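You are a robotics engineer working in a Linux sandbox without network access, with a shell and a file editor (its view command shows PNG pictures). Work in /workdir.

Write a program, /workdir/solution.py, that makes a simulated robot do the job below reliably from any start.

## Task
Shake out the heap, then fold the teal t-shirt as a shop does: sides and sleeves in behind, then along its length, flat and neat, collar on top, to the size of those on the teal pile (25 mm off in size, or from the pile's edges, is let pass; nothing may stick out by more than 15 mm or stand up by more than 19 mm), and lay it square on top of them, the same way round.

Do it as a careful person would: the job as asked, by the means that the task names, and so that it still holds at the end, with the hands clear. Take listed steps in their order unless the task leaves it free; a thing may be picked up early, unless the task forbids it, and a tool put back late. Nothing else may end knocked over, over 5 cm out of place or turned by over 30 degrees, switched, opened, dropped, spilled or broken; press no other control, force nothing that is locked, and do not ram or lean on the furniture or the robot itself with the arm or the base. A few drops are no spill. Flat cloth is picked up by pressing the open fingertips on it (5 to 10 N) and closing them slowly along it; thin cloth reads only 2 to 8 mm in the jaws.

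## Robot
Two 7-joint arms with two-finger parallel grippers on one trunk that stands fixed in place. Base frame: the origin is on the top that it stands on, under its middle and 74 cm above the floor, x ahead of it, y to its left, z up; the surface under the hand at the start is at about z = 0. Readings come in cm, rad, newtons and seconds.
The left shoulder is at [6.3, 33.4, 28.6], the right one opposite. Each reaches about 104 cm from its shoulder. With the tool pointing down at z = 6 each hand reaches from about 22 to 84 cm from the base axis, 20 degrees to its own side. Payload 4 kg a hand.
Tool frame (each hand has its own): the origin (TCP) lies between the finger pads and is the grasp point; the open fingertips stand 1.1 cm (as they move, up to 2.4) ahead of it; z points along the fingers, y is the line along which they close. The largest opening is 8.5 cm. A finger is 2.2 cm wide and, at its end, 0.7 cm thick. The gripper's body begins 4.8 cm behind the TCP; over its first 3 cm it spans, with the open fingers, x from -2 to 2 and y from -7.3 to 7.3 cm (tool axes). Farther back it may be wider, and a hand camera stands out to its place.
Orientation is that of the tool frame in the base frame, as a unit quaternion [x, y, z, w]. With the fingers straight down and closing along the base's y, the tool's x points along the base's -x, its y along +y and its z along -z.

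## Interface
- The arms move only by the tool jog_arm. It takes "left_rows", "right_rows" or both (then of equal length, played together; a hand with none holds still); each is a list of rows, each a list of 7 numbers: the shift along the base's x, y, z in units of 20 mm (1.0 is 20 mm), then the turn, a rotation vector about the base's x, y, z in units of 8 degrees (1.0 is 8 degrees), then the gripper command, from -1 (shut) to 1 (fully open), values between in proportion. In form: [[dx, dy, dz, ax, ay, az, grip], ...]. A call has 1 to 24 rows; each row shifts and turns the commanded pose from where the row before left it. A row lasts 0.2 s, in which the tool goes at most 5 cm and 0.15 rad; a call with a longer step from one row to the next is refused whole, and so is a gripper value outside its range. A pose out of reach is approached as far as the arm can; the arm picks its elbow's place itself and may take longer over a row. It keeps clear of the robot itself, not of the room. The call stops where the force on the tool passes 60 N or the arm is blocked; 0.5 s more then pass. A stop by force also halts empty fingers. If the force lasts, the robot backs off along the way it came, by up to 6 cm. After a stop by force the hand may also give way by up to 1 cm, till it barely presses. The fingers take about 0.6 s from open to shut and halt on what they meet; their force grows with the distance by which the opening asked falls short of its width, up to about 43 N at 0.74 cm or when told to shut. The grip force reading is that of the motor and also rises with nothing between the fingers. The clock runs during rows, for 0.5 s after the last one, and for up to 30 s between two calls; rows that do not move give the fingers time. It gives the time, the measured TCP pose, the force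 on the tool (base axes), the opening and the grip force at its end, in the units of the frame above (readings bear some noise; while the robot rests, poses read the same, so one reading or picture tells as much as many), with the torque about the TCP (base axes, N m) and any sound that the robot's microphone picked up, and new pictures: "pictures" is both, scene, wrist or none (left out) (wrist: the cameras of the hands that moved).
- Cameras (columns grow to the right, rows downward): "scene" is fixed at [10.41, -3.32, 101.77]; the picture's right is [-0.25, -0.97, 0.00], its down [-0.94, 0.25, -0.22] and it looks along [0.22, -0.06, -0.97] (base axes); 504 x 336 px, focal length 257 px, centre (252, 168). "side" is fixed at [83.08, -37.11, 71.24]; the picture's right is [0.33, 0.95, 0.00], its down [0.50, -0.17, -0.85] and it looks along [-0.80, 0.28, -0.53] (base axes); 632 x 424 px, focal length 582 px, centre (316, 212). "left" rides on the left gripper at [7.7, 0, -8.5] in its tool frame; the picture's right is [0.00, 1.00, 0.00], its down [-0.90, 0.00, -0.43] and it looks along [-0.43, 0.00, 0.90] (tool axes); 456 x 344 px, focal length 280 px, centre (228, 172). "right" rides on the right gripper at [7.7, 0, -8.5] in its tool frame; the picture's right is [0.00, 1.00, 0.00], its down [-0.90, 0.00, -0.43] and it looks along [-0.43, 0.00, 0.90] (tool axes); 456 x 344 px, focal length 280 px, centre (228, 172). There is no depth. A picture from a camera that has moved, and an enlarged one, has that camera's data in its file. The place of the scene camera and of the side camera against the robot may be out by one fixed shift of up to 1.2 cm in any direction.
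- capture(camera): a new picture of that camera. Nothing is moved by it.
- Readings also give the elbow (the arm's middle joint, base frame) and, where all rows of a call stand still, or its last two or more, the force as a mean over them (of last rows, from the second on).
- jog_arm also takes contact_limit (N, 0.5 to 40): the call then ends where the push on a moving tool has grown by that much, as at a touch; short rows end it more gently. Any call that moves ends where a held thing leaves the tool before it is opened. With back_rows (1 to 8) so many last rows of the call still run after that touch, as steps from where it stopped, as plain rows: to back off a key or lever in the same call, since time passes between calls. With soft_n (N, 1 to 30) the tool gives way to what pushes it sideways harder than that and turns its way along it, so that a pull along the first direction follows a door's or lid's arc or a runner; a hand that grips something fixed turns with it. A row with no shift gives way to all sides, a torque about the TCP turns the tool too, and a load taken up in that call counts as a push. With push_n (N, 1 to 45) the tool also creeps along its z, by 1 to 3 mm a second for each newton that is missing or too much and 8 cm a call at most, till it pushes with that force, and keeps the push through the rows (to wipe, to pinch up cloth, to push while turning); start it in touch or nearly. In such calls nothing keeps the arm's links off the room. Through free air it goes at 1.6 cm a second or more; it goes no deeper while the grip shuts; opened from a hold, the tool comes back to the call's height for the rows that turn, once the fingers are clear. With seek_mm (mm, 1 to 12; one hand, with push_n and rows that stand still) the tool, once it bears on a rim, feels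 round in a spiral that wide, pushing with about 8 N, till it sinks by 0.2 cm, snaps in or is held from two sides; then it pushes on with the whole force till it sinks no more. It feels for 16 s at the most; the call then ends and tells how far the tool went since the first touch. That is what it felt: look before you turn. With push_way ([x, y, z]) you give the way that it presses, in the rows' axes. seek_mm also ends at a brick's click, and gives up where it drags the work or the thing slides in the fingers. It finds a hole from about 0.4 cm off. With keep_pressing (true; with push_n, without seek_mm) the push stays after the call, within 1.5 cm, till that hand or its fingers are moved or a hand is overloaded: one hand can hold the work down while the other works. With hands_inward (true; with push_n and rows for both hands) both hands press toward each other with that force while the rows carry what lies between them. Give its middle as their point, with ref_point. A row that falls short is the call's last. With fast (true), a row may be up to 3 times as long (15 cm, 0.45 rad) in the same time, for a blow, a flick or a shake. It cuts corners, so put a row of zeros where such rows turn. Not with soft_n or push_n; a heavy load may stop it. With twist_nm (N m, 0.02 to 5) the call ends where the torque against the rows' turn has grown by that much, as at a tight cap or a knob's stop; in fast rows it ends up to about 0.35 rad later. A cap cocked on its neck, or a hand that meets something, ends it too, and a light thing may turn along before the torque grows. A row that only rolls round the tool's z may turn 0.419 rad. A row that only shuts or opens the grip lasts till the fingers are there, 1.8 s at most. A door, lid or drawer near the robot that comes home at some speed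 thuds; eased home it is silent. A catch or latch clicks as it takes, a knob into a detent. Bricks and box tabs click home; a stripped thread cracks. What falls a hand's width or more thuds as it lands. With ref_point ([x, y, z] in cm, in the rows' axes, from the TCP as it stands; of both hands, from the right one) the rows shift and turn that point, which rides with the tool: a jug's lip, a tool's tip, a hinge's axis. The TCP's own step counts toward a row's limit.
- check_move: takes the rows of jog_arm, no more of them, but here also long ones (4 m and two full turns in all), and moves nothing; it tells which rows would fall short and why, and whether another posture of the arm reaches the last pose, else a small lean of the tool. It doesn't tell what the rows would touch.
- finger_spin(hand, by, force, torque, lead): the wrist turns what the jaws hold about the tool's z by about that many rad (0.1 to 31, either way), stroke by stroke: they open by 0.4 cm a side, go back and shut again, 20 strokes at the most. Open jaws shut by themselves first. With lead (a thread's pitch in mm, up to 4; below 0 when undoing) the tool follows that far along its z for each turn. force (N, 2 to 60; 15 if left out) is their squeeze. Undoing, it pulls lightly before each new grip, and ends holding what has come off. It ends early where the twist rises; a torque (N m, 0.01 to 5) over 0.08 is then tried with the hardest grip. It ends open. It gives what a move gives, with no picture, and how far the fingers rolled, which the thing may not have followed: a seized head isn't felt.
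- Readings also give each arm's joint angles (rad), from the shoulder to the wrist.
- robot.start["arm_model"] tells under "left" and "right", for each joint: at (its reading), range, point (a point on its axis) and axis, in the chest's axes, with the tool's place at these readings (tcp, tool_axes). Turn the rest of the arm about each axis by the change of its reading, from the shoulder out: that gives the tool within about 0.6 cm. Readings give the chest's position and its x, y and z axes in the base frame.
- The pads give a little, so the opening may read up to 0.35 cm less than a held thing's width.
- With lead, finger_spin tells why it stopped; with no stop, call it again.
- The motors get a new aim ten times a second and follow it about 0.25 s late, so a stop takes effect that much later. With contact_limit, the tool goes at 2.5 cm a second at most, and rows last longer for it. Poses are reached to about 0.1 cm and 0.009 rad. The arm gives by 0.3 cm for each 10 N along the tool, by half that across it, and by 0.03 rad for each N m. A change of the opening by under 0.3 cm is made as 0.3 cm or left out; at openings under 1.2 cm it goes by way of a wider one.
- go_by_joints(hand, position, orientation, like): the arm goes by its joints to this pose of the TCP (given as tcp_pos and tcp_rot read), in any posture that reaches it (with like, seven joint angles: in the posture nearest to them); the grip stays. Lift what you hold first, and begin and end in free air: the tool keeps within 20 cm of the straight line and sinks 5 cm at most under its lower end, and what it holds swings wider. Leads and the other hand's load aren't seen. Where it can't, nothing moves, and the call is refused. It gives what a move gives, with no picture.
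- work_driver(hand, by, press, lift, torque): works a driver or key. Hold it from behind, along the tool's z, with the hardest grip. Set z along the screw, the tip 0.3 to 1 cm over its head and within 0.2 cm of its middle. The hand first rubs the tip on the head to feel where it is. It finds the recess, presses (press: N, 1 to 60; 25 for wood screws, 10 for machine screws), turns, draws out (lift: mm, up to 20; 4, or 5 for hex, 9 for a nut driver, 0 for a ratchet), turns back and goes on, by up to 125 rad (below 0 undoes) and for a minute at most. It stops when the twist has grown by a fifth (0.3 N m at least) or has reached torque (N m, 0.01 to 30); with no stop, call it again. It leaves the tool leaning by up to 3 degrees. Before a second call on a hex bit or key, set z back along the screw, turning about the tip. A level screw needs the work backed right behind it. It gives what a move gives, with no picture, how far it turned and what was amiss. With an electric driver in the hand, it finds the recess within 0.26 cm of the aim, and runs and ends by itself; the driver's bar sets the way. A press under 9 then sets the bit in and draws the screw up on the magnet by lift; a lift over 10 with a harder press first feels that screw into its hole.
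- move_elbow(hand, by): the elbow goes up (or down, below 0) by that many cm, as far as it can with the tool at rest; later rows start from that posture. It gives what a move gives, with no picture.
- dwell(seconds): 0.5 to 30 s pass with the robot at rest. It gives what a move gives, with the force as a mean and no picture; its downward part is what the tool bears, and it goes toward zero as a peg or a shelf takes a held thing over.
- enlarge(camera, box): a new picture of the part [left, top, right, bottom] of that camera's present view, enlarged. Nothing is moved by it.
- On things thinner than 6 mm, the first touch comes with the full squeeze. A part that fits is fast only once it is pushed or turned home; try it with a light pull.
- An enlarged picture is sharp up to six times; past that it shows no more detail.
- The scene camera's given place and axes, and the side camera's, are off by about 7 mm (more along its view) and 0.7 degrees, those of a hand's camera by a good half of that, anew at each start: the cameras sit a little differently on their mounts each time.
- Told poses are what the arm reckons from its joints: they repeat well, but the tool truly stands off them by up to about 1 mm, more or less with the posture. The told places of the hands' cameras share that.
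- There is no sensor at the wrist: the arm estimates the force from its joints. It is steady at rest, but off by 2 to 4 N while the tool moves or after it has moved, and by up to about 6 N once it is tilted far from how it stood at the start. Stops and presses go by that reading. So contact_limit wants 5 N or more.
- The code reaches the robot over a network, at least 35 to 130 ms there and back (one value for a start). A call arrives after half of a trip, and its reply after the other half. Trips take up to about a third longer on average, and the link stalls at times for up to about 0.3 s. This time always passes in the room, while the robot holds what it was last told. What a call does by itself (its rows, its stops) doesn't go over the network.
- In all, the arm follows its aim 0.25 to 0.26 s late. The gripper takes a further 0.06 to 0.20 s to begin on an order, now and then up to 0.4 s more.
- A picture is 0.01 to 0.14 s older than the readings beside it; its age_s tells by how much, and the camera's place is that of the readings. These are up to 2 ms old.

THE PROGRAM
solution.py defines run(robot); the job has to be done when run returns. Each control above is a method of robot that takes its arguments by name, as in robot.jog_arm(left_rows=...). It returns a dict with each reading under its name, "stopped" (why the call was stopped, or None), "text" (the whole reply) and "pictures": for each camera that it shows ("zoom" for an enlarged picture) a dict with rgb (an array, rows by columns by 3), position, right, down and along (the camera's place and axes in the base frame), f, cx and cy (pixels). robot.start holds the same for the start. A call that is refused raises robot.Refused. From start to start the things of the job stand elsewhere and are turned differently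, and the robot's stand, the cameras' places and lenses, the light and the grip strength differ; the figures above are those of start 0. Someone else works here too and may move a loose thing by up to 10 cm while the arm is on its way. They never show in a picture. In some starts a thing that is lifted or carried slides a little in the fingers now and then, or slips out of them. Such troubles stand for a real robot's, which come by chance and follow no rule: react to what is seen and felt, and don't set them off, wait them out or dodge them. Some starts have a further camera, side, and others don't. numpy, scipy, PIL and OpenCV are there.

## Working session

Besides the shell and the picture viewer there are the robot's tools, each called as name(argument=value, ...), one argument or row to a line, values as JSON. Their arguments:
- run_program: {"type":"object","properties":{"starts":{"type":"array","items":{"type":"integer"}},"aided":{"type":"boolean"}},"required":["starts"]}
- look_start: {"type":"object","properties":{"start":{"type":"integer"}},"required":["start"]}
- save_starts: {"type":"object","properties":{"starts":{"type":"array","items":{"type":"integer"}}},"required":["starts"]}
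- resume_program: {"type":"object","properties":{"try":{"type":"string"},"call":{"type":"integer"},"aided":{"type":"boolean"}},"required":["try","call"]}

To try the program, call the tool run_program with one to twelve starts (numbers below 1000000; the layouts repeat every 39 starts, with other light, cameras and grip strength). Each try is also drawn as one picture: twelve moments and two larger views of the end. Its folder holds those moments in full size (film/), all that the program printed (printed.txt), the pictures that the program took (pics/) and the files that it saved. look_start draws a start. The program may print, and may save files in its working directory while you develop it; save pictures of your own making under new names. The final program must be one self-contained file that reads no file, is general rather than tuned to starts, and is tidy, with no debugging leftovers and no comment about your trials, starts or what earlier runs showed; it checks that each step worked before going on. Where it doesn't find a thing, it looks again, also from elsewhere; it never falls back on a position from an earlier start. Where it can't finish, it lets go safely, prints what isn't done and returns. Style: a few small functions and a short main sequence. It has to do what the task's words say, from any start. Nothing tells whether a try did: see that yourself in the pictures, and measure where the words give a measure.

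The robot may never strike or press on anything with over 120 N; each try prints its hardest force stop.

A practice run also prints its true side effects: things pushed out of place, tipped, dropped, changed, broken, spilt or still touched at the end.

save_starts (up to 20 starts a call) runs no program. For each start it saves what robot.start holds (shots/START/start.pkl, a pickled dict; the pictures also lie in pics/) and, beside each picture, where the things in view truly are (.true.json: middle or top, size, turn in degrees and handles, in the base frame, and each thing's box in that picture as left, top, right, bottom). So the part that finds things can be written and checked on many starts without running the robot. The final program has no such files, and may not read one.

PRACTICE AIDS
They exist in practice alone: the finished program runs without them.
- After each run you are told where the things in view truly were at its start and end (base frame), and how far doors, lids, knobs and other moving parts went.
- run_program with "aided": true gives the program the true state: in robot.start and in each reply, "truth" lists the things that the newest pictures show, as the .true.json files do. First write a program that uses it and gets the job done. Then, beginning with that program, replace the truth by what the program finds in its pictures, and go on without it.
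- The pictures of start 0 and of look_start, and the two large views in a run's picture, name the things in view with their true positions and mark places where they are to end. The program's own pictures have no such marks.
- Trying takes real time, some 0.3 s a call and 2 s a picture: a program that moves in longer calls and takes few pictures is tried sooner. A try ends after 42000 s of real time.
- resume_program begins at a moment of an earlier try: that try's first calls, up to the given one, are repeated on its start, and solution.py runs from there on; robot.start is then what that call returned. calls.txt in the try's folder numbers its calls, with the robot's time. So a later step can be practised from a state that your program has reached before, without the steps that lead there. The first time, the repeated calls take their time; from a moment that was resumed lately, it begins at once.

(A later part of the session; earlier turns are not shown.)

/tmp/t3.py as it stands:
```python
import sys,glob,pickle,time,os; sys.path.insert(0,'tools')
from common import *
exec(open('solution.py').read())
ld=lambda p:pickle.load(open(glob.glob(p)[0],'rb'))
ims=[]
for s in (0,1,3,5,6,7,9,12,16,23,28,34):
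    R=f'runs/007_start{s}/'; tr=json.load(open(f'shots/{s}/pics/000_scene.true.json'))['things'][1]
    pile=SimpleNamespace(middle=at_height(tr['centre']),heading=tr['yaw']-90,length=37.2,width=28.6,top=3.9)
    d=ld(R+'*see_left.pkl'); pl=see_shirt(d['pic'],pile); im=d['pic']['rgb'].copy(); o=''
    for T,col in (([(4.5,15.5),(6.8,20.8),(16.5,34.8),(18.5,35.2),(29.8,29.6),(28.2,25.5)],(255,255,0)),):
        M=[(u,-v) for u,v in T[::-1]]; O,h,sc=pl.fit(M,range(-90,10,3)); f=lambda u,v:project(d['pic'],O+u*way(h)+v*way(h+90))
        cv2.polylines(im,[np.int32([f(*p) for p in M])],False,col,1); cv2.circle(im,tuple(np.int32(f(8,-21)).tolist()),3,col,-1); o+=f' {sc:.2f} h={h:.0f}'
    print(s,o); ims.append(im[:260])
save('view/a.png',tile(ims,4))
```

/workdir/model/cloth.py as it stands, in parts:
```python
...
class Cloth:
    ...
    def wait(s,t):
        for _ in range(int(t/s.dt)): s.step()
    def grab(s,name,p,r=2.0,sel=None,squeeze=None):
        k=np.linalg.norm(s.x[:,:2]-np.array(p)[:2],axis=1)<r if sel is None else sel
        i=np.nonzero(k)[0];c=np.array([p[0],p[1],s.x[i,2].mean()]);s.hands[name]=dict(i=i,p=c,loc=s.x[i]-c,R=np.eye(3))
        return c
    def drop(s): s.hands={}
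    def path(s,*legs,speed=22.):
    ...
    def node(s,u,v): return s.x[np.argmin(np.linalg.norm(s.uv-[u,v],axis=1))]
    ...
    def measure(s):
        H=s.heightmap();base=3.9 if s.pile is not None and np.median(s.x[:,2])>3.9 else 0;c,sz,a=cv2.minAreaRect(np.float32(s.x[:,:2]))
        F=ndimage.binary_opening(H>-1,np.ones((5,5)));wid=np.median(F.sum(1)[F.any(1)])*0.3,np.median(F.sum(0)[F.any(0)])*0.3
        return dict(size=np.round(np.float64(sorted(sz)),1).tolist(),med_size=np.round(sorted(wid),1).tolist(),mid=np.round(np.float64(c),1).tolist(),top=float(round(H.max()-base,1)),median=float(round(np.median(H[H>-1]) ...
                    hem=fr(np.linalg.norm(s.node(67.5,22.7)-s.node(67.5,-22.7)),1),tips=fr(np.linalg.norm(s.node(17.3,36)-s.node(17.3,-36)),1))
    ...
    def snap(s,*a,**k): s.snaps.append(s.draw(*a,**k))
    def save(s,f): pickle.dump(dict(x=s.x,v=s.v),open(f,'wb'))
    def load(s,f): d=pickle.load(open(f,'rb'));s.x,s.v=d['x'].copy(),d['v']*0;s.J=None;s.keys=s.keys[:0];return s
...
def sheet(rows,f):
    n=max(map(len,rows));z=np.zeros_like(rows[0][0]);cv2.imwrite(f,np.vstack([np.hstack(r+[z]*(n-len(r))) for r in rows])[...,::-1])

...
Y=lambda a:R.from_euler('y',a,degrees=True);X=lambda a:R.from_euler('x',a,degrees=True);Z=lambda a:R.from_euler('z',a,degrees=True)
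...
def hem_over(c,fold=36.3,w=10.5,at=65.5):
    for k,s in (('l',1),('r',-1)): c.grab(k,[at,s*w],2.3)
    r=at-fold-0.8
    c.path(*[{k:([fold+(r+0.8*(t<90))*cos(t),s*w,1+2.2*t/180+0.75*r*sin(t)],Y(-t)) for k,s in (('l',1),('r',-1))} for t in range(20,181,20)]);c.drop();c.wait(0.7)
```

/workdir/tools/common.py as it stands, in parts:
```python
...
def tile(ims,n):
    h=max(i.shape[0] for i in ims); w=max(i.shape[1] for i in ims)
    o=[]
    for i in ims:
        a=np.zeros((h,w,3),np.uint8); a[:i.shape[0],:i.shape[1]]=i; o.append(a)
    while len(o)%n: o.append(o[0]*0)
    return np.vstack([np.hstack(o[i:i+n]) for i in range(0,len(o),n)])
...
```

View /tmp/a.png

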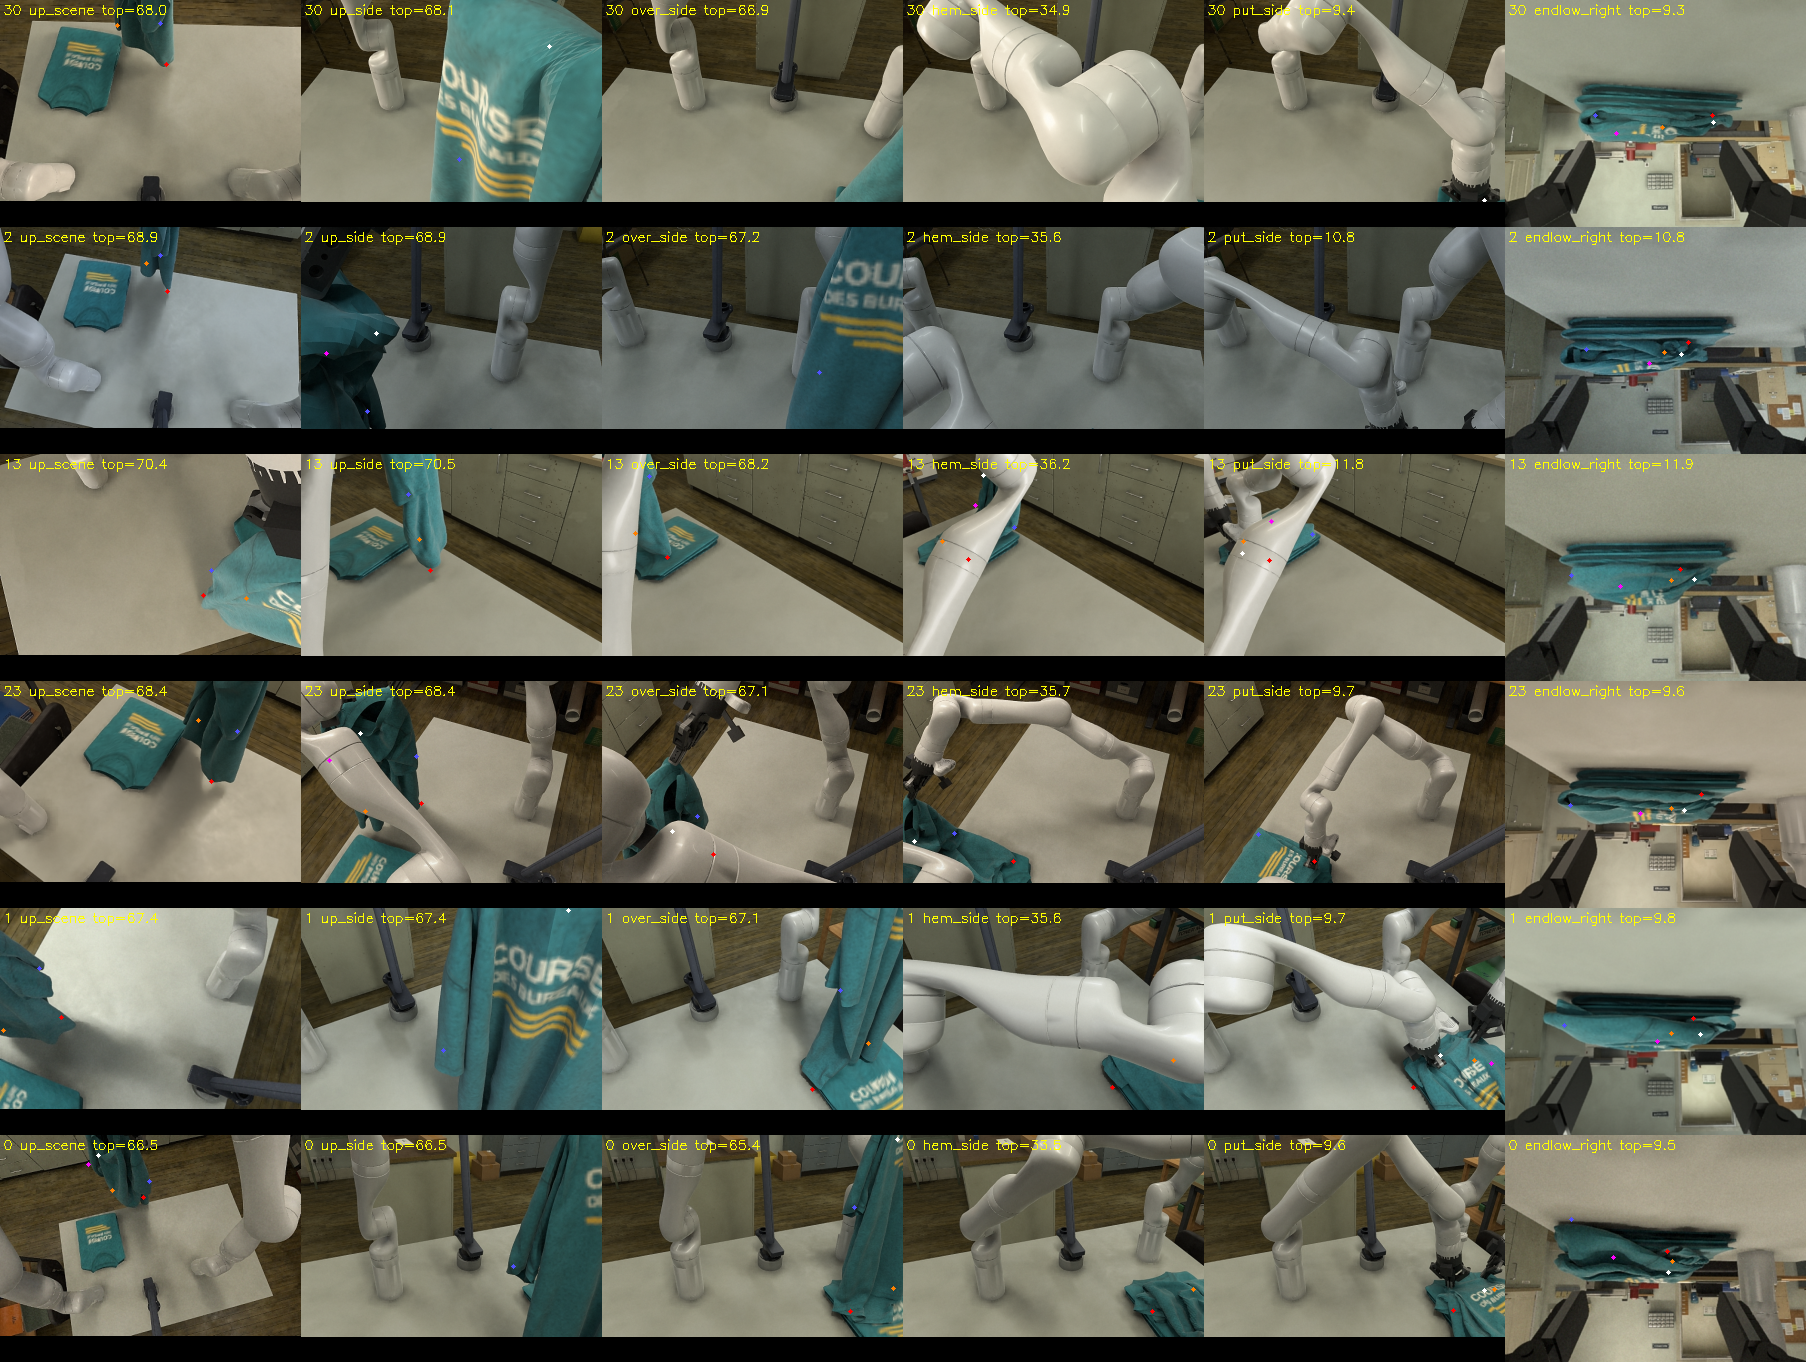

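```bash
cd /workdir; sed -n 1,204p src/e4.py | cut -c1-210 | sed -n 95,204p; ls runs/006_start0 runs/007_start0 | head -40; ls model; wc -l model/*.py
```

```text
    pinch(b, {"left": (PL, head(u)), "right": (PR, head(u))})
    g.yl = g.yn - 5.5; g.yr = g.yl - max(np.linalg.norm(flat(PL - PR)) + 0.3, 57); g.dz = 0
    b.path(two(g, (PL[0] + PR[0]) / 2 - 6, 20), two(g, 48, 58)); shake(b, HANDS, [0, 0, -6], 1); shots(b, "s2")

def fold_side(b, g, xf, S, H, sgn):
    """sgn +1: the far side comes toward the robot"""
    PL = flat(S) + [-2.0 * sgn, -1.5, 0]; PR = flat(H) + [-2.5 * sgn, 2.5, 0]
    if PL[0] > g.far - 3 or S[2] < -1.5:
        PL = np.array([g.far - 3, g.yn - 15 + 0.5 * max(0, 50 - (g.far - 3 - (xf - 28.6))), 0])
    PL[0] = max(PL[0], 14); PR[0] = min(PR[0], g.far - 2.5)
    cl, cr = (-29, -45) if sgn > 0 else (-150, -45)
    if sgn < 0: cl = 29 - 90
    pinch(b, {"left": (PL, cl), "right": (PR, cr)})
    rl = abs(PL[0] - xf) if sgn > 0 else 21.0; rr = abs(PR[0] - xf)
    legs = []
    for a in np.radians([30, 60, 90, 120, 150, 180]):
        f = a / np.pi; leg = {}
        for h, P, r, cam in (("left", PL, rl, cl), ("right", PR, rr, cr)):
            r0 = abs(P[0] - xf); rad = r0 + (r - 1.0 - r0) * min(1, 2 * f)
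            leg[h] = ([xf + sgn * rad * np.cos(a), P[1], 3.3 + 0.8 * r * np.sin(a) + 1.0 * f], cam)
        legs.append({**leg, "step": 3.5})
    b.path(*legs); shots(b, "fold2"); release(b, HANDS)

def pairp(c, z, a, half, cam):
    """hands across heading a about c, the left one on the left"""
    P = {h: flat(c) + SIDE[h] * half * hd(a + 90) + z * UP for h in HANDS}
    return {h: (P[h], aim(h, P[h] + (z == 0) * 3 * UP, cam + a, 32 if z > 15 and a > 30 else 0)) for h in HANDS}

def strip_axis(b):
    N, HA, HB, SA, SB = pts(b); u = unit(flat((HA + HB) / 2 - N))
    return flat(N) - 2.6 * u, u

def c_lay(b, g, cam, half, u0):
    e = hd(g.a); c = g.c
    b.path({**pairp(c + 21.5 * e, 37.5 + 5.5 - u0, g.a, half, cam), "step": 3.5}); shots(b, "hem")
    legs = [pairp(c + (18.6 - r * np.cos(np.radians(t))) * e, 6.5 + r * np.sin(np.radians(t)), g.a, half, cam)
            for t, r in ((75, 30), (55, 29.5), (35, 30), (15, 31), (2, 37.2 - u0 - 0.5))]
    b.path(*[{**l, "step": 3.5} for l in legs]); shots(b, "put"); release(b, HANDS)

def end_shoulders(b, g, faceup, close, jbend):
    O, u = strip_axis(b); u0, half = 5.5, 11.3
    a0 = head(u) if faceup else head(-u); cam = {(0, "v"): 0, (0, "u"): -90, (1, "v"): 0, (1, "u"): 90}[(faceup, close)]
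    c0 = O + u0 * u
    pinch(b, pairp(c0, 0, a0, half, cam), thick=0.7)
    e = hd(g.a); m = np.array([max(c0[0], 40), c0[1] - 8, 0])
    if jbend:
        yp = g.py - 14.3
        b.path(pairp(c0 + 5 * u, 22, a0, half, cam), pairp(m + [0, -2, 0], 50, a0 - 25, half, cam)); shots(b, "up")
        b.path(*[{**pairp(p, z, a, half, cam), "step": 3} for p, z, a in (([g.px - 13, yp + 3], 54, 45), ([g.px - 9, g.py - 2], 55, 12), (g.c - 1 * e, 55, g.a))]); shots(b, "over")
    else:
        b.path(pairp(c0 + 5 * u, 22, a0, half, cam), pairp(m, 48, a0 * 0.6, half, cam), pairp(m + [2, 4, 0], 70, a0 * 0.15, half, cam)); shots(b, "up")
        b.path({**pairp(g.c - 14 * e, 69, g.a, half, cam), "step": 3}); shots(b, "over")
    c_lay(b, g, cam, half, u0)

def end_middle(b, g):
    O, u = strip_axis(b); half = 11.3; c0 = O + 37.3 * u; a0 = head(u); e = hd(g.a)
    pinch(b, pairp(c0, 0, a0, half, 90), thick=0.7)
    b.path(pairp(c0 - 5 * u, 20, a0, half, 90), pairp([42, g.yn - 20], 44, a0 / 2, half, 90)); shots(b, "up")
    b.path({**pairp(g.c - 19 * e, 45, g.a, half, 90), "step": 3.5}); shots(b, "over")
    b.path({**pairp(g.c + 16.5 * e, 11, g.a, half, 90), "step": 3.5}, pairp(g.c + 17 * e, 8, g.a, half, 90)); shots(b, "put"); release(b, HANDS)

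def end_packet(b, g, close):
    O, u = strip_axis(b); N, HA, HB, SA, SB = pts(b); H = flat(HA + HB) / 2 - 3 * u; a = head(u)
    pinch(b, {"right": (H, a)}, w=8.0, thick=0.5)
    F = O + 36 * u; r = np.linalg.norm(H - F)
    b.path(*[{"right": (F + (r - t / 180) * np.cos(np.radians(t)) * u + (3.5 + 0.8 * r * np.sin(np.radians(t)) + t / 120) * UP, a + t / 4), "step": 3.5} for t in (30, 60, 90, 120, 150, 180)])
    release(b, ["right"]); top(b, g, "packet")
    N, HA, HB, SA, SB = pts(b); u0 = max(7.5, (flat(HA + HB) / 2 - O) @ u + 2.5); L("u0", u0); u0 = min(u0, 12)
    half = 11.3; cam = 0 if close == "v" else -90; a0 = head(-u); c0 = O + u0 * u; e = hd(g.a)
    pinch(b, pairp(c0, 0, a0, half, cam), w=6.0, thick=1.2)
    b.path(pairp(c0 + 4 * u, 20, a0, half, cam), pairp([max(c0[0], 42), c0[1]], 38, a0 / 2, half, cam)); shots(b, "up")
    b.path({**pairp(g.c + 20 * e, 46 - u0, g.a, half, cam), "step": 3.5}); shots(b, "over")
    b.path(*[{**pairp(g.c + x * e, z, g.a, half, cam), "step": 3} for x, z in ((19, 42 - u0), (-16 + u0, 12), (-18 + u0, 8))]); shots(b, "put"); release(b, HANDS)

PLAN = {0: (3, "sv"), 1: (2, "sv"), 3: (1, "su"), 5: (2, "jv"), 6: (3, "m"), 7: (2, "pv"), 9: (1, "ju"), 12: (2, "su"), 16: (1, "pu"), 23: (3, "su"), 28: (3, "m"), 34: (2, "pv")}

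def run(robot):
    b = Bot(robot); sid = ident(robot); g = G(); g.k = STARTS.index(sid); route, end = PLAN[sid]; b.log(f"start {sid} {route} {end}"); b.tr()
    pile = max((t for t in robot.start["truth"] if t["name"].startswith("folded")), key=lambda t: t["centre"][2])
    g.c = flat(pile["centre"]); g.px, g.py = g.c[:2]; g.a = pile["yaw"] - 90
    g.far = 57 + 5 * np.ceil((g.px - 37.5) / 5); g.yn = 5 * round(g.py / 5) - 23
    front(b, g)
    if route == 1:
        side_hold(b, g, 14.7, 5.5); X = g.far - 3.5
        b.path(two(g, 24, 56), two(g, 25, 43), two(g, X, 5, step=3.5), two(g, X + 0.5, 3.5)); shots(b, "lay1")
        b.path({"right": ([X - 4, g.yr, 9],), "step": 2}, {"right": ([X - 6.5, g.yr, 4.2],), "step": 2}); release(b, HANDS); top(b, g, "flat2")
        N, HA, HB, SA, SB = pts(b); fold_side(b, g, (N[0] - 14.3 + HA[0] + 9.0) / 2, SA, HA, -1)
    else:
        side_hold(b, g, 21, 8); X = max(18, g.far - 50)
        over_edge(b, g, two(g, g.far - 12, 15), two(g, X + 2, 7), two(g, X, 3.5)); shots(b, "lay1")
        release(b, HANDS); top(b, g, "flat1")
        ridge_a(b, g)
        if route == 2:
            X = max(18, g.far - 53)
            over_edge(b, g, two(g, g.far - 10, 26), two(g, X + 3, 6), two(g, X, 3.5)); shots(b, "lay2")
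            release(b, HANDS); top(b, g, "flat2")
            N, HA, HB, SA, SB = pts(b); fold_side(b, g, X - 2 + 28.6, SB, HB, 1)
        else:
            X = max(20, g.far - 45)
            over_edge(b, g, two(g, X, 28)); shots(b, "lay2")
            N, HA, HB, SA, SB = pts(b); xf = np.clip(HB[0] - 8.5, X + 2, X + 16); L("xf", xf - X)
            b.path(two(g, xf, 29, step=3.5), two(g, xf + 10, 25, step=3.5), two(g, xf + 26, 6, step=3.5), two(g, xf + 27, 3.8)); shots(b, "fold2")
            release(b, HANDS)
    top(b, g, "strip")
    if end[0] in "sj": end_shoulders(b, g, int(route == 3), end[1], end[0] == "j")
    elif end == "m": end_middle(b, g)
    else: end_packet(b, g, end[1])
    b.path({"right": ([42, -25, 35], 10, 1), "left": ([42, g.py + 4, 35], 0, 1)})
    b.path({"left": look("left", [g.px + 3, g.py, 58], [g.px - 6, g.py, 0], [1, 0, 0])}); shots(b, "end", ("left", "scene", "side"))
    b.path({"right": look("right", [g.px + 4, g.py - 50, 24], [g.px, g.py, 0], [0, 0, 1])}); shots(b, "endside", ("right",))
runs/006_start0:
calls.txt
film
film.png
log.txt
p009_hang_right.pkl
p011_hang2_right.pkl
p013_pre_right.pkl
p015_got_right.pkl
p017_diag_scene.pkl
p018_diag_side.pkl
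p020_diag2_scene.pkl
p021_diag2_side.pkl
p023_laid_scene.pkl
p024_laid_side.pkl
p026_see_left.pkl
p027_see_scene.pkl
p031_s1_scene.pkl
p032_s1_side.pkl
p034_s1b_scene.pkl
p035_s1b_side.pkl
p037_flat_scene.pkl
p038_flat_side.pkl
p042_top_right.pkl
p043_top_scene.pkl
p044_top_side.pkl
pics
printed.txt
solution.py

runs/007_start0:
calls.txt
film
film.png
log.txt
p004_heap_left.pkl
p005_heap_scene.pkl
p012_hang_right.pkl
p014_hang2_right.pkl
p016_pre_right.pkl
cloth.py
down.pkl
packet1.35_0.01.pkl
packet1.35_0.04.pkl
packet1.6_0.01.pkl
strip1.4.pkl
strip2.0.pkl
t0.py
t1.py
t2.py
t3.py
t4.py
up.pkl
  161 model/cloth.py
    7 model/t0.py
   15 model/t1.py
   14 model/t2.py
   16 model/t3.py
   15 model/t4.py
  228 total
```

```bash
cd /workdir; cat model/cloth.py; cat model/t4.py
```

```text
"""A small cloth model of my own (cm, s, mass per area 1) to compare manoeuvres."""
import os; os.environ['OMP_NUM_THREADS']=os.environ['OPENBLAS_NUM_THREADS']='1'
import numpy as np, cv2, pickle, copy
from scipy import sparse, ndimage
from scipy.spatial import cKDTree
from scipy.spatial.transform import Rotation as R, Slerp
cv2.setNumThreads(1)
G=981.
fr=lambda a,n:float(round(a,n))
def mesh(nv=18,nu=26):
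    top=lambda v: np.interp(abs(v),[0,4.5,7.7,10,14.3,22.7],[2.2,1.7,0.0,2.2,4,7.3])
    ids={};P=[]
    for i in range(nu+1):
        for j in range(nv+1):
            v=-22.7+45.4*j/nv; t=i/nu; u=67.5*t+top(v)*max(0,1-t/0.42)
            ids[i,j]=len(P);P.append((u,v))
    na=int(round(28.4/67.5*nu)); ns=5; Q=[(i,j) for i in range(nu) for j in range(nv)]
    for s,j0 in ((1,nv),(-1,0)):
        for k in range(1,ns+1):
            for i in range(na+1):
                a=np.array(P[ids[i,j0]]); e=np.array([17.3,36*s])+(np.array([30.2,29.8*s])-[17.3,36*s])*i/na
                ids[i,j0+s*k]=len(P);P.append(tuple(a+(e-a)*k/ns))
            Q+=[(i,j0+k-1 if s>0 else j0-k) for i in range(na)]
    T=[];D=set()
    for i,j in Q:
        a,b,c,d=ids[i,j],ids[i+1,j],ids[i+1,j+1],ids[i,j+1]
        sl=j<0 or j>=nv
        first=(np.linalg.norm(np.subtract(P[a],P[c]))<np.linalg.norm(np.subtract(P[b],P[d]))) if sl else (i+j)%2
        if first: T+=[(a,b,c),(a,c,d)];D.add((min(a,c),max(a,c)))
        else: T+=[(a,b,d),(b,c,d)];D.add((min(b,d),max(b,d)))
    return np.array(P),np.array(T),D
def dot(a,b): return np.einsum('ij,ij->i',a,b)
class Cloth:
    def __init__(s,lb=1.35,mu=0.8,mut=0.35,shear=0.01,nv=18,nu=26):
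        s.uv,s.T,D=mesh(nv,nu);s.n=n=len(s.uv);s.mu,s.mut=mu,mut;s.dt=6e-4;s.h=0.4
        E={}
        for t in s.T:
            for k in range(3): E.setdefault((min(t[k],t[(k+1)%3]),max(t[k],t[(k+1)%3])),[]).append(t[(k+2)%3])
        s.E=np.array(list(E));s.L=np.linalg.norm(s.uv[s.E[:,0]]-s.uv[s.E[:,1]],axis=1)
        cr=lambda a,b:abs(a[...,0]*b[...,1]-a[...,1]*b[...,0])
        s.m=cr(s.uv[s.T[:,1]]-s.uv[s.T[:,0]],s.uv[s.T[:,2]]-s.uv[s.T[:,0]]).sum()/2/n
        s.k=np.array([4e5*(shear if e in D else 1) for e in E])
        ne=len(s.E);s.B=sparse.csr_matrix((np.tile([1.,-1],ne),(np.repeat(np.arange(ne),2),s.E.ravel())),(ne,n));s.BT=s.B.T.tocsr()
        r,c,w,cm=[],[],[],[];k=0
        cot=lambda a,b:(a@b)/cr(a,b)
        for (a,b),o in E.items():
            if len(o)<2: continue
            x0,x1,x2,x3=s.uv[[a,b,*o]];e0,e1,e2,e3,e4=x1-x0,x2-x0,x3-x0,x2-x1,x3-x1
            c01,c02,c03,c04=cot(e0,e1),cot(e0,e2),cot(-e0,e3),cot(-e0,e4);A=(cr(e0,e1)+cr(e0,e2))/2
            K=np.array([c03+c04,c01+c02,-c01-c03,-c02-c04])/np.sqrt(A); q=min(1,3.0/np.linalg.norm(K));K*=q;cm.append(2*q*np.linalg.norm(e0)/np.sqrt(A))
            r+=[k]*4;c+=[a,b,*o];w+=list(K);k+=1
        K=sparse.csr_matrix((w,(r,c)),(k,n));s.K=K;s.KT=K.T.tocsr()*G*lb**3/s.m;s.cm=np.array(cm)
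        body=np.arange(ne)[[e not in D for e in E]]
        s.S=sparse.vstack([sparse.eye(n),abs(s.B)[body]/2]).tocsr();s.suv=s.S@s.uv;s.tuv=s.uv[s.T].mean(1)
        s.x=np.c_[s.uv,np.full(n,0.2)];s.v=s.x*0;s.keys=np.zeros(0,int);s.an=np.zeros((0,3));s.sg=np.zeros(0);s.ag=s.x*0
        s.pile=None;s.hands={};s.i=0;s.snaps=[];s.drag=1.5;s.J=None
    def pairs(s):
        x=s.x;p=s.S@x;A=x[s.T[:,0]];e1=x[s.T[:,1]]-A;e2=x[s.T[:,2]]-A;N=np.cross(e1,e2);a2=np.linalg.norm(N,axis=1)+1e-9;N/=a2[:,None]
        g1=np.cross(e2,N)/a2[:,None];g2=np.cross(N,e1)/a2[:,None]
        m=cKDTree(p).sparse_distance_matrix(cKDTree(A+(e1+e2)/3),2.1,output_type='ndarray');i,t=m['i'],m['j']
        d=s.suv[i]-s.tuv[t];k=dot(d,d)>3.3**2;i,t=i[k],t[k]
        d=p[i]-A[t];h=dot(d,N[t]);b1=dot(d,g1[t]);b2=dot(d,g2[t]);mg=-0.06
        k=(abs(h)<1.1)&(b1>mg)&(b2>mg)&(b1+b2<1-mg);i,t,h,b1,b2=i[k],t[k],h[k],b1[k],b2[k]
        key=i*4096+t;o=np.argsort(key);key,i,t,h,b1,b2=key[o],i[o],t[o],h[o],b1[o],b2[o]
        sg=np.where(h>=0,1.,-1.);an=np.zeros((len(key),3))
        if len(s.keys) and len(key):
            j=np.minimum(np.searchsorted(s.keys,key),len(s.keys)-1);old=s.keys[j]==key
            keep=old&(abs(h)<0.6);sg[keep]=s.sg[j[keep]];an[old]=s.an[j[old]]
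        s.keys,s.sg,s.an=key,sg,an;nc=len(key)
        W=sparse.csr_matrix((np.c_[1-b1-b2,b1,b2].ravel(),s.T[t].ravel(),np.arange(0,3*nc+1,3)),(nc,s.n))
        s.J=(s.S[i]-W).tocsr();s.JT=s.J.T.tocsr();s.N=N[t]*sg[:,None]
    def ground(s,x):
        g=x[:,2]-0.2;N=np.zeros_like(x);N[:,2]=1;mu=np.full(s.n,s.mut)
        if s.pile is not None:
            d=x-[s.pile[0],s.pile[1],0];q=abs(d)-[18.6-1,14.3-1,2.9];qq=np.maximum(q,0);l=np.linalg.norm(qq,axis=1)+1e-9
            k=(l-1.2<g);g=np.where(k,l-1.2,g);N[k]=(qq*np.sign(d)/l[:,None])[k];mu[k]=0.9
        return g,N,mu
    def step(s):
        dt=s.dt
        if s.i%14==0 or s.J is None: s.pairs()
        s.i+=1;x,v=s.x,s.v
        d=s.B@x;l=np.sqrt(dot(d,d));d/=l[:,None];f=s.k*(l-s.L)+60*dot(s.B@v,d)
        c=s.K@x;th=2*np.arcsin(np.clip(np.sqrt(dot(c,c))/s.cm,1e-3,0.975));c*=(th/np.sin(th)*(1+0.35*th*th))[:,None];c+=0.012*(s.K@v)
        a=-(s.BT@(d*f[:,None]))-s.KT@c-s.drag*v;a[:,2]-=G
        if len(s.keys):
            rv=s.J@v;vn=dot(rv,s.N);pen=s.h-dot(s.J@x,s.N);fn=np.maximum(0,np.minimum(pen,0.8)*4e4-40*vn)*(pen>0)
            s.an+=rv*dt;s.an-=s.N*dot(s.an,s.N)[:,None];ft=4e4*s.an+30*(rv-s.N*vn[:,None])
            sc=np.minimum(1,s.mu*fn/(np.sqrt(dot(ft,ft))+1e-9))[:,None];s.an*=sc
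            a+=s.JT@(s.N*fn[:,None]-ft*sc)
        g,N,mu=s.ground(x);vn=dot(v,N);fn=np.maximum(0,-g*2e5-300*vn)*(g<0)
        s.ag+=v*dt;s.ag-=N*dot(s.ag,N)[:,None];ft=1e5*s.ag+150*(v-N*vn[:,None]);sc=np.minimum(1,mu*fn/(np.sqrt(dot(ft,ft))+1e-9))[:,None];s.ag*=sc
        a+=N*fn[:,None]-ft*sc
        v+=a*dt
        for h in s.hands.values(): v[h['i']]=(h['p']+h['loc']@h['R'].T-x[h['i']])/dt
        x+=v*dt
    def wait(s,t):
        for _ in range(int(t/s.dt)): s.step()
    def grab(s,name,p,r=2.0,sel=None,squeeze=None):
        k=np.linalg.norm(s.x[:,:2]-np.array(p)[:2],axis=1)<r if sel is None else sel
        i=np.nonzero(k)[0];c=np.array([p[0],p[1],s.x[i,2].mean()]);s.hands[name]=dict(i=i,p=c,loc=s.x[i]-c,R=np.eye(3))
        return c
    def drop(s): s.hands={}
    def path(s,*legs,speed=22.):
        for leg in legs:
            tg={k:(np.array(v[0],float),v[1] if len(v)>1 else R.from_matrix(s.hands[k]['R'])) for k,v in leg.items()}
            st={k:(s.hands[k]['p'].copy(),R.from_matrix(s.hands[k]['R'])) for k in tg}
            T=max(max(np.linalg.norm(tg[k][0]-st[k][0])/speed,(tg[k][1]*st[k][1].inv()).magnitude()/1.5) for k in tg);n=max(2,int(T/s.dt));ts=np.arange(1,n+1)/n
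            Ms={k:Slerp([0,1],R.concatenate([st[k][1],tg[k][1]]))(ts).as_matrix() for k in tg}
            for j in range(n):
                for k in tg: s.hands[k]['p']=st[k][0]+(tg[k][0]-st[k][0])*ts[j];s.hands[k]['R']=Ms[k][j]
                s.step()
    def node(s,u,v): return s.x[np.argmin(np.linalg.norm(s.uv-[u,v],axis=1))]
    def heightmap(s,res=0.3):
        lo=s.x[:,:2].min(0)-1;sh=np.ceil((s.x[:,:2].max(0)+1-lo)/res).astype(int);H=np.full(sh,-1.)
        w=np.array([(a,b,14-a-b) for a in range(15) for b in range(15-a)])/14;P=np.einsum('wk,tkd->twd',w,s.x[s.T]).reshape(-1,3)
        c=((P[:,:2]-lo)/res).astype(int);np.maximum.at(H,(c[:,0],c[:,1]),P[:,2]);return H
    def measure(s):
        H=s.heightmap();base=3.9 if s.pile is not None and np.median(s.x[:,2])>3.9 else 0;c,sz,a=cv2.minAreaRect(np.float32(s.x[:,:2]))
        F=ndimage.binary_opening(H>-1,np.ones((5,5)));wid=np.median(F.sum(1)[F.any(1)])*0.3,np.median(F.sum(0)[F.any(0)])*0.3
        return dict(size=np.round(np.float64(sorted(sz)),1).tolist(),med_size=np.round(sorted(wid),1).tolist(),mid=np.round(np.float64(c),1).tolist(),top=float(round(H.max()-base,1)),median=float(round(np.median(H[H>-1])-base,1)),
                    hem=fr(np.linalg.norm(s.node(67.5,22.7)-s.node(67.5,-22.7)),1),tips=fr(np.linalg.norm(s.node(17.3,36)-s.node(17.3,-36)),1))
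    def draw(s,az=0,el=90,size=300,span=60,title='',height=False):
        a,e=np.radians([az,el]);f=-np.array([np.cos(a)*np.cos(e),np.sin(a)*np.cos(e),np.sin(e)]);r=np.array([-np.sin(a),np.cos(a),0]);dn=np.cross(f,r)
        c=(s.x.max(0)+s.x.min(0))/2;span=max(span,np.ptp(s.x@r)+6,np.ptp(s.x@dn)+6);pr=lambda p:np.stack([(p-c)@r,(p-c)@dn],-1)*size/span+size/2
        w=np.array([(i,j,22-i-j) for i in range(23) for j in range(23-i)])/22;P=np.einsum('wk,tkd->twd',w,s.x[s.T]);UV=np.einsum('wk,tkd->twd',w,s.uv[s.T])
        N=np.cross(s.x[s.T[:,1]]-s.x[s.T[:,0]],s.x[s.T[:,2]]-s.x[s.T[:,0]]);N/=np.linalg.norm(N,axis=1)[:,None]+1e-9;face=N@f<0
        li=0.45+0.55*abs(N@(-f+0.5*r-0.4*dn))/1.19
        col=np.where(face[:,None,None],[40,170,170],[150,130,220])*np.ones(P.shape);col[abs(UV[...,1])>23]*=[1.6,1.1,0.5];col[(abs(UV[...,1])<8)&(abs(UV[...,0]-22)<2)&face[:,None]]=[240,200,40]
        col=col*li[:,None,None];P=P.reshape(-1,3);col=col.reshape(-1,3)
        if height:
            base=3.9 if s.pile is not None and np.median(s.x[:,2])>3.9 else 0
            col=cv2.applyColorMap(np.uint8(np.clip((P[:,2:]-base+0.9)/7,0,1)*255),cv2.COLORMAP_TURBO)[:,0,::-1]
        o=np.argsort(-(P@f));q=np.clip(pr(P[o]).astype(int),0,size-1);im=np.full((size,size,3),215,np.uint8);Z=np.full((size,size),1e3)
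        if s.pile is not None: cv2.fillPoly(im,[np.int32(pr(np.array([[s.pile[0]+i*18.6,s.pile[1]+j*14.3,3.9] for i,j in((1,1),(1,-1),(-1,-1),(-1,1))])))],(150,150,150))
        im[q[:,1],q[:,0]]=np.clip(col[o],0,255);Z[q[:,1],q[:,0]]=(P@f)[o]
        if not height: im[(ndimage.median_filter(Z,3)-ndimage.minimum_filter(Z,3)>0.45+1.2*span/size)]//=2
        for h in s.hands.values(): cv2.circle(im,tuple(np.int32(pr(h['p'])).tolist()),3,(255,0,0),-1)
        cv2.putText(im,title,(2,12),0,0.4,(0,0,0),1);return im
    def snap(s,*a,**k): s.snaps.append(s.draw(*a,**k))
    def save(s,f): pickle.dump(dict(x=s.x,v=s.v),open(f,'wb'))
    def load(s,f): d=pickle.load(open(f,'rb'));s.x,s.v=d['x'].copy(),d['v']*0;s.J=None;s.keys=s.keys[:0];return s
    def place(s,rot,shift): s.x=rot.apply(s.x)+shift;s.x[:,2]+=0.2-s.x[:,2].min();s.J=None;s.keys=s.keys[:0];s.an=s.an[:0];s.ag*=0
def bend(c,z,at,sign,r):
    """fold the part of coordinate c beyond at (towards sign) up and over round radius r"""
    d=(c-at)*sign+np.pi*r/2*0+r*0.57;a=np.clip(d/r,0,np.pi);rr=r-z;c0=at-sign*r*0.57
    return np.where(d>0,c0+sign*(rr*np.sin(a)-np.maximum(d-np.pi*r,0)),c),np.where(d>0,r-rr*np.cos(a),z)
def strip(c,half=13.6,taper=0):
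    """face-down strip along x, collar at x=0"""
    u,v=c.uv.T;hh=half-taper*u/67.5
    y1,z1=bend(v,v*0,hh,1,0.8);y2,z2=bend(v,v*0,-hh,-1,1.2)
    c.x=np.c_[u,-np.where(v>0,y1,y2),0.2+np.where(v>0,z1,z2)];c.drag=12;c.wait(0.8);c.drag=1.5;c.wait(0.3)
def sheet(rows,f):
    n=max(map(len,rows));z=np.zeros_like(rows[0][0]);cv2.imwrite(f,np.vstack([np.hstack(r+[z]*(n-len(r))) for r in rows])[...,::-1])

from multiprocessing import Pool
Y=lambda a:R.from_euler('y',a,degrees=True);X=lambda a:R.from_euler('x',a,degrees=True);Z=lambda a:R.from_euler('z',a,degrees=True)
sin=lambda t:np.sin(np.radians(t));cos=lambda t:np.cos(np.radians(t))
def hem_over(c,fold=36.3,w=10.5,at=65.5):
    for k,s in (('l',1),('r',-1)): c.grab(k,[at,s*w],2.3)
    r=at-fold-0.8
    c.path(*[{k:([fold+(r+0.8*(t<90))*cos(t),s*w,1+2.2*t/180+0.75*r*sin(t)],Y(-t)) for k,s in (('l',1),('r',-1))} for t in range(20,181,20)]);c.drop();c.wait(0.7)
from cloth import *
import sys
def one(a):
    u0,w,yaw,inn=a;c=Cloth(lb=1.5,shear=0.02).load('up.pkl')
    for k,s in (('l',1),('r',-1)): c.grab(k,[u0,s*w],2.0)
    def both(x,z,f=1): return {k:([x,s*(w-inn*f),z],Z(s*yaw*f)) for k,s in (('l',1),('r',-1))}
    hang=67.5-u0;rest=37.2-u0
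    c.path(both(14,22),both(20,48),both(22,hang+8));c.wait(1);c.snap(180,20,title=str(a));m1=c.measure()
    c.pile=[31,0];top=3.9
    c.path(both(23,top+hang),both(33,top+hang-7),both(52.6,top+rest+3),speed=18)
    c.path(*[both(49.6-r*cos(t),top+1.8+r*sin(t),t/75) for t,r in ((75,rest-2),(55,rest-3),(35,rest-2.5),(15,rest-.5),(1,rest))],speed=18)
    c.drop();c.wait(0.7);c.snap(180,span=50);c.snap(180,height=True,span=50)
    print(a,m1['hem'],c.measure(),flush=True);return c.snaps
r=Pool(2).map(one,[(7,12,0,0),(7,9.5,0,0),(7,7.5,0,0),(9,6,0,0),(12,4,0,0),(12,8,0,0),(7,11,45,1),(7,11,-45,1),(7,9,45,1.5),(7,9,-45,1.5)])
sheet([r[i]+r[i+1] for i in range(0,len(r),2)],'/tmp/a.png')
```

```bash
cd /workdir; cat tools/pk.py; python - <<'E'
import glob,pickle,sys,os,cv2,numpy as np
sys.path.insert(0,'tools'); from common import *
ims=[]
for s in (1,5,7,12,34,3,9,16):
    for pat in ('flat2_right','strip_right','packet_right','end_left'):
        f=sorted(glob.glob(f'runs/007_start{s}/p*_{pat}.pkl'))
        if not f: im=np.zeros((344,456,3),np.uint8)
        else:
            d=pickle.load(open(f[-1],'rb')); im=np.ascontiguousarray(d['pic']['rgb']).copy(); t=d.get('truth') or {}
            cv2.putText(im,f"{s} {pat} top={t.get('top_z')}",(3,16),0,0.6,(255,255,0),2)
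        ims.append(cv2.resize(im,None,fx=0.52,fy=0.52,interpolation=cv2.INTER_AREA))
save('/tmp/a.png',tile(ims,8))
E
```

```text
import sys,glob,os; sys.path.insert(0,'tools')
from common import *
# usage: pk.py out ncol scale mode pattern...   mode: raw | ortho
out,n,sc,mode=sys.argv[1],int(sys.argv[2]),float(sys.argv[3]),sys.argv[4]
ims=[]
key=lambda f:(f.split('/')[1].split('_')[0],int(f.split('/')[1].split('start')[-1].split('_')[0]) if 'start' in f.split('/')[1] else 0,f)
for pat in sys.argv[5:]:
    for f in sorted(glob.glob(pat),key=key):
        d=pickle.load(open(f,'rb')); c=d['pic']; t=d['truth']
        pts=(t['own_corners']+[t['neck']]) if t else []
        if mode=='ortho':
            res=0.25/sc; im=ortho(c,0,85,-75,35,res); uv=[((35-p[1])/res,(85-p[0])/res) for p in pts]
            im=grid(im,85,35,res)
        else:
            k=sc*456/c['rgb'].shape[1]
            im=np.ascontiguousarray(cv2.resize(c['rgb'],None,fx=k,fy=k,interpolation=cv2.INTER_AREA)); uv=[project(c,p)*k for p in pts]
        for i,p in enumerate(uv):
            if np.abs(p).max()<3000: cv2.circle(im,(int(p[0]),int(p[1])),2,[(255,0,0),(255,128,0),(255,0,255),(80,80,255),(255,255,255)][i],-1)
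        cv2.putText(im,f.split('/')[1].split('start')[-1]+' '+os.path.basename(f)[1:-4],(3,24),0,0.45,(255,255,0),1)
        ims.append(im)
save(out,tile(ims,n))
```

View /tmp/a.png

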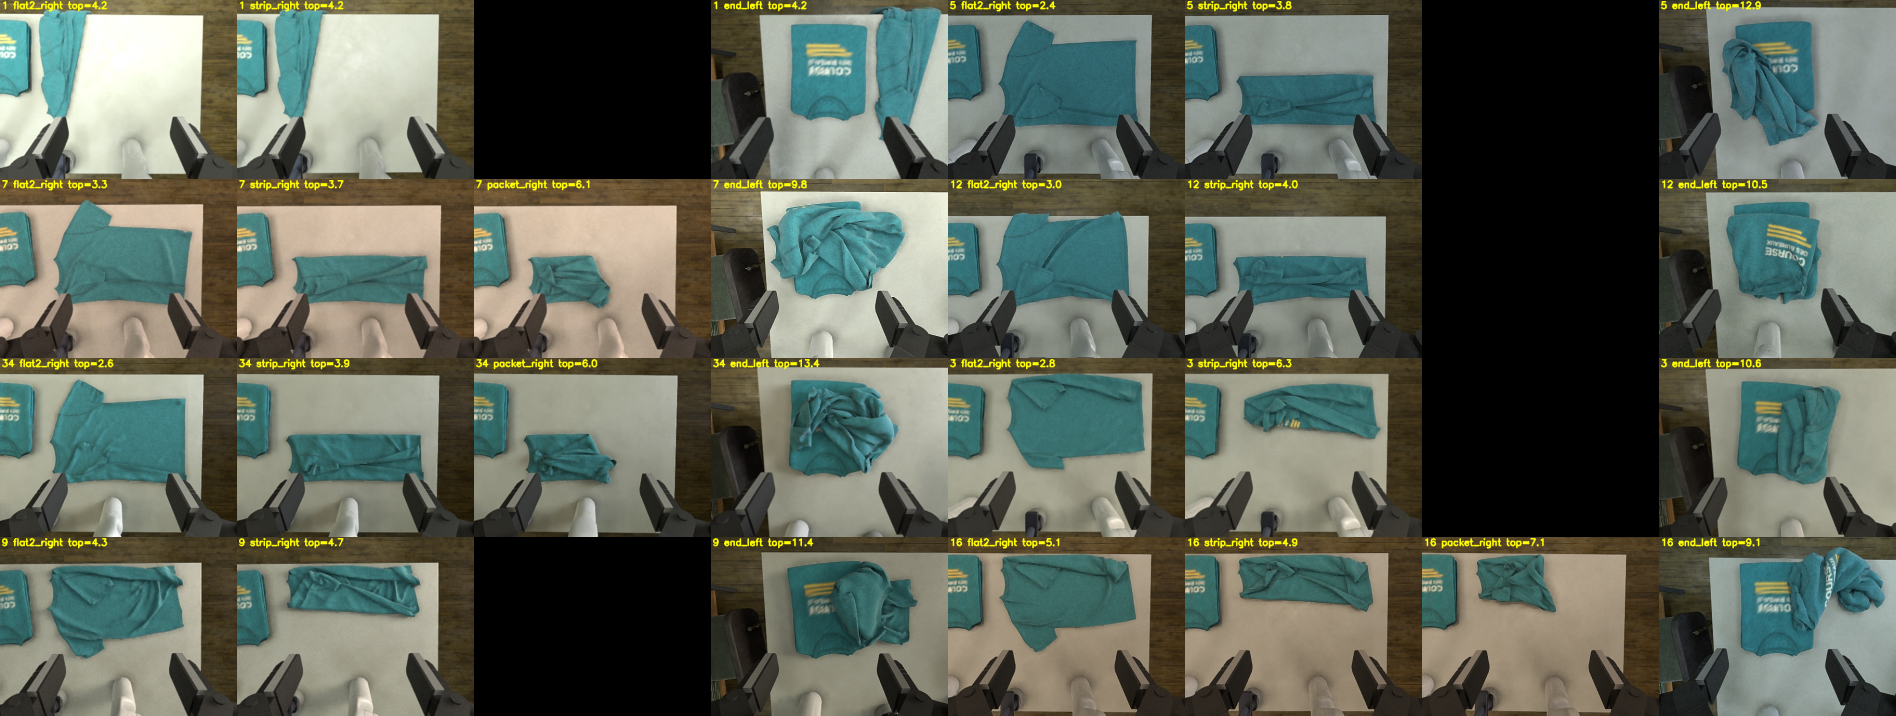

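```bash
cd /workdir/model; nproc; cat t3.py; cat > t5.py <<'E'
from cloth import *
import sys,os
def packet():
    c=Cloth(lb=1.5,shear=0.02).load('down.pkl'); hem_over(c,fold=35.6); c.save('pk.pkl'); print('packet',c.measure(),c.node(67.5,0)); c.snap(180,span=50); c.snap(180,height=True,span=50); return c.snaps
def one(a):
    kind,u0,w,r,speed=a;c=Cloth(lb=1.5,shear=0.02).load('pk.pkl')
    for k,s in (('l',1),('r',-1)): c.grab(k,[u0,s*w],r)
    def both(x,z,t): return {k:([x,s*w,z],Y(t)) for k,s in (('l',1),('r',-1))}
    hang=36.5-u0
    c.path(both(12,14,45),both(24,hang-2,80),both(30,hang+7,90),speed=speed);c.wait(1);c.snap(90,10,title=str(a))
    c.pile=[30+18.6+1,0];top=3.9
    c.path(both(32,top+hang-1,90),both(42,top+hang-9,110),both(32+hang-3,top+6,160),both(32+hang,top+2.5,175),speed=speed)
    c.drop();c.wait(0.7);c.snap(0,span=50);c.snap(0,height=True,span=50)
    print(a,c.measure(),flush=True);return c.snaps
s0=packet()
r=Pool(2).map(one,[('u',5.5,11,2.6,20),('v',7,12,2.2,20),('u',6,9,2.8,20),('v',9,12,2.2,20)])
sheet([s0,r[0]+r[1],r[2]+r[3]],'/tmp/a.png')
E
time python t5.py
```

```text
2
from cloth import *
c=Cloth(lb=1.5,shear=0.02);strip(c,13.2);c.save('down.pkl');c.place(X(180),[0,0,0]);c.wait(1);c.save('up.pkl');print(c.measure())
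def one(a):
    name,mut,deep,legs=a;c=Cloth(lb=1.5,shear=0.02,mut=mut).load('up.pkl');w=14-deep
    for k,s in (('l',1),('r',-1)): c.grab(k,[36.5,s*w],sel=(abs(c.x[:,0]-36.5)<1.5)&(c.x[:,1]*s>w-1.5)&(c.x[:,1]*s<w+3))
    both=lambda x,z:{'l':([x,w,z],),'r':([x,-w,z],)}
    for i,l in enumerate(legs):
        c.path(both(*l),speed=18)
        if i in (0,1,2): c.snap(-70,15,title=name if i==0 else '')
    c.drop();c.wait(0.8);c.snap(180,span=55);c.snap(180,height=True,span=55);c.snap(180,-90,span=55)
    print(name,c.measure(),flush=True);return c.snaps
E=[('h15',0.35,3,[(30,15),(50,15),(72,13),(85,3)]),
   ('h21',0.35,3,[(30,21),(48,21),(64,17),(78,3)]),
   ('h27',0.35,3,[(30,27),(42,27),(56,18),(68,3)]),
   ('h15 mu.6',0.6,3,[(30,15),(50,15),(72,13),(85,3)])]
sheet(Pool(2).map(one,E),'/tmp/a.png')
packet {'size': [29.9, 35.8], 'med_size': [27.9, 33.9], 'mid': [17.9, -0.1], 'top': 4.4, 'median': 1.5, 'hem': 13.5, 'tips': 14.6} [ 4.34901448 -0.05621044  0.58648706]
('v', 7, 12, 2.2, 20) {'size': [32.2, 34.5], 'med_size': [30.0, 33.3], 'mid': [48.6, 0.4], 'top': 3.9, 'median': 1.8, 'hem': 14.7, 'tips': 13.5}
('u', 5.5, 11, 2.6, 20) {'size': [30.2, 35.9], 'med_size': [29.7, 33.9], 'mid': [49.4, -0.3], 'top': 4.0, 'median': 1.8, 'hem': 15.3, 'tips': 8.6}
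('v', 9, 12, 2.2, 20) {'size': [31.5, 31.5], 'med_size': [28.8, 30.0], 'mid': [47.1, 0.5], 'top': 6.6, 'median': 2.2, 'hem': 15.5, 'tips': 5.4}
('u', 6, 9, 2.8, 20) {'size': [30.0, 36.1], 'med_size': [30.0, 34.5], 'mid': [50.3, -0.1], 'top': 3.5, 'median': 1.6, 'hem': 15.5, 'tips': 7.6}
real	0m25.304s
user	0m41.732s
sys	0m0.358s
```

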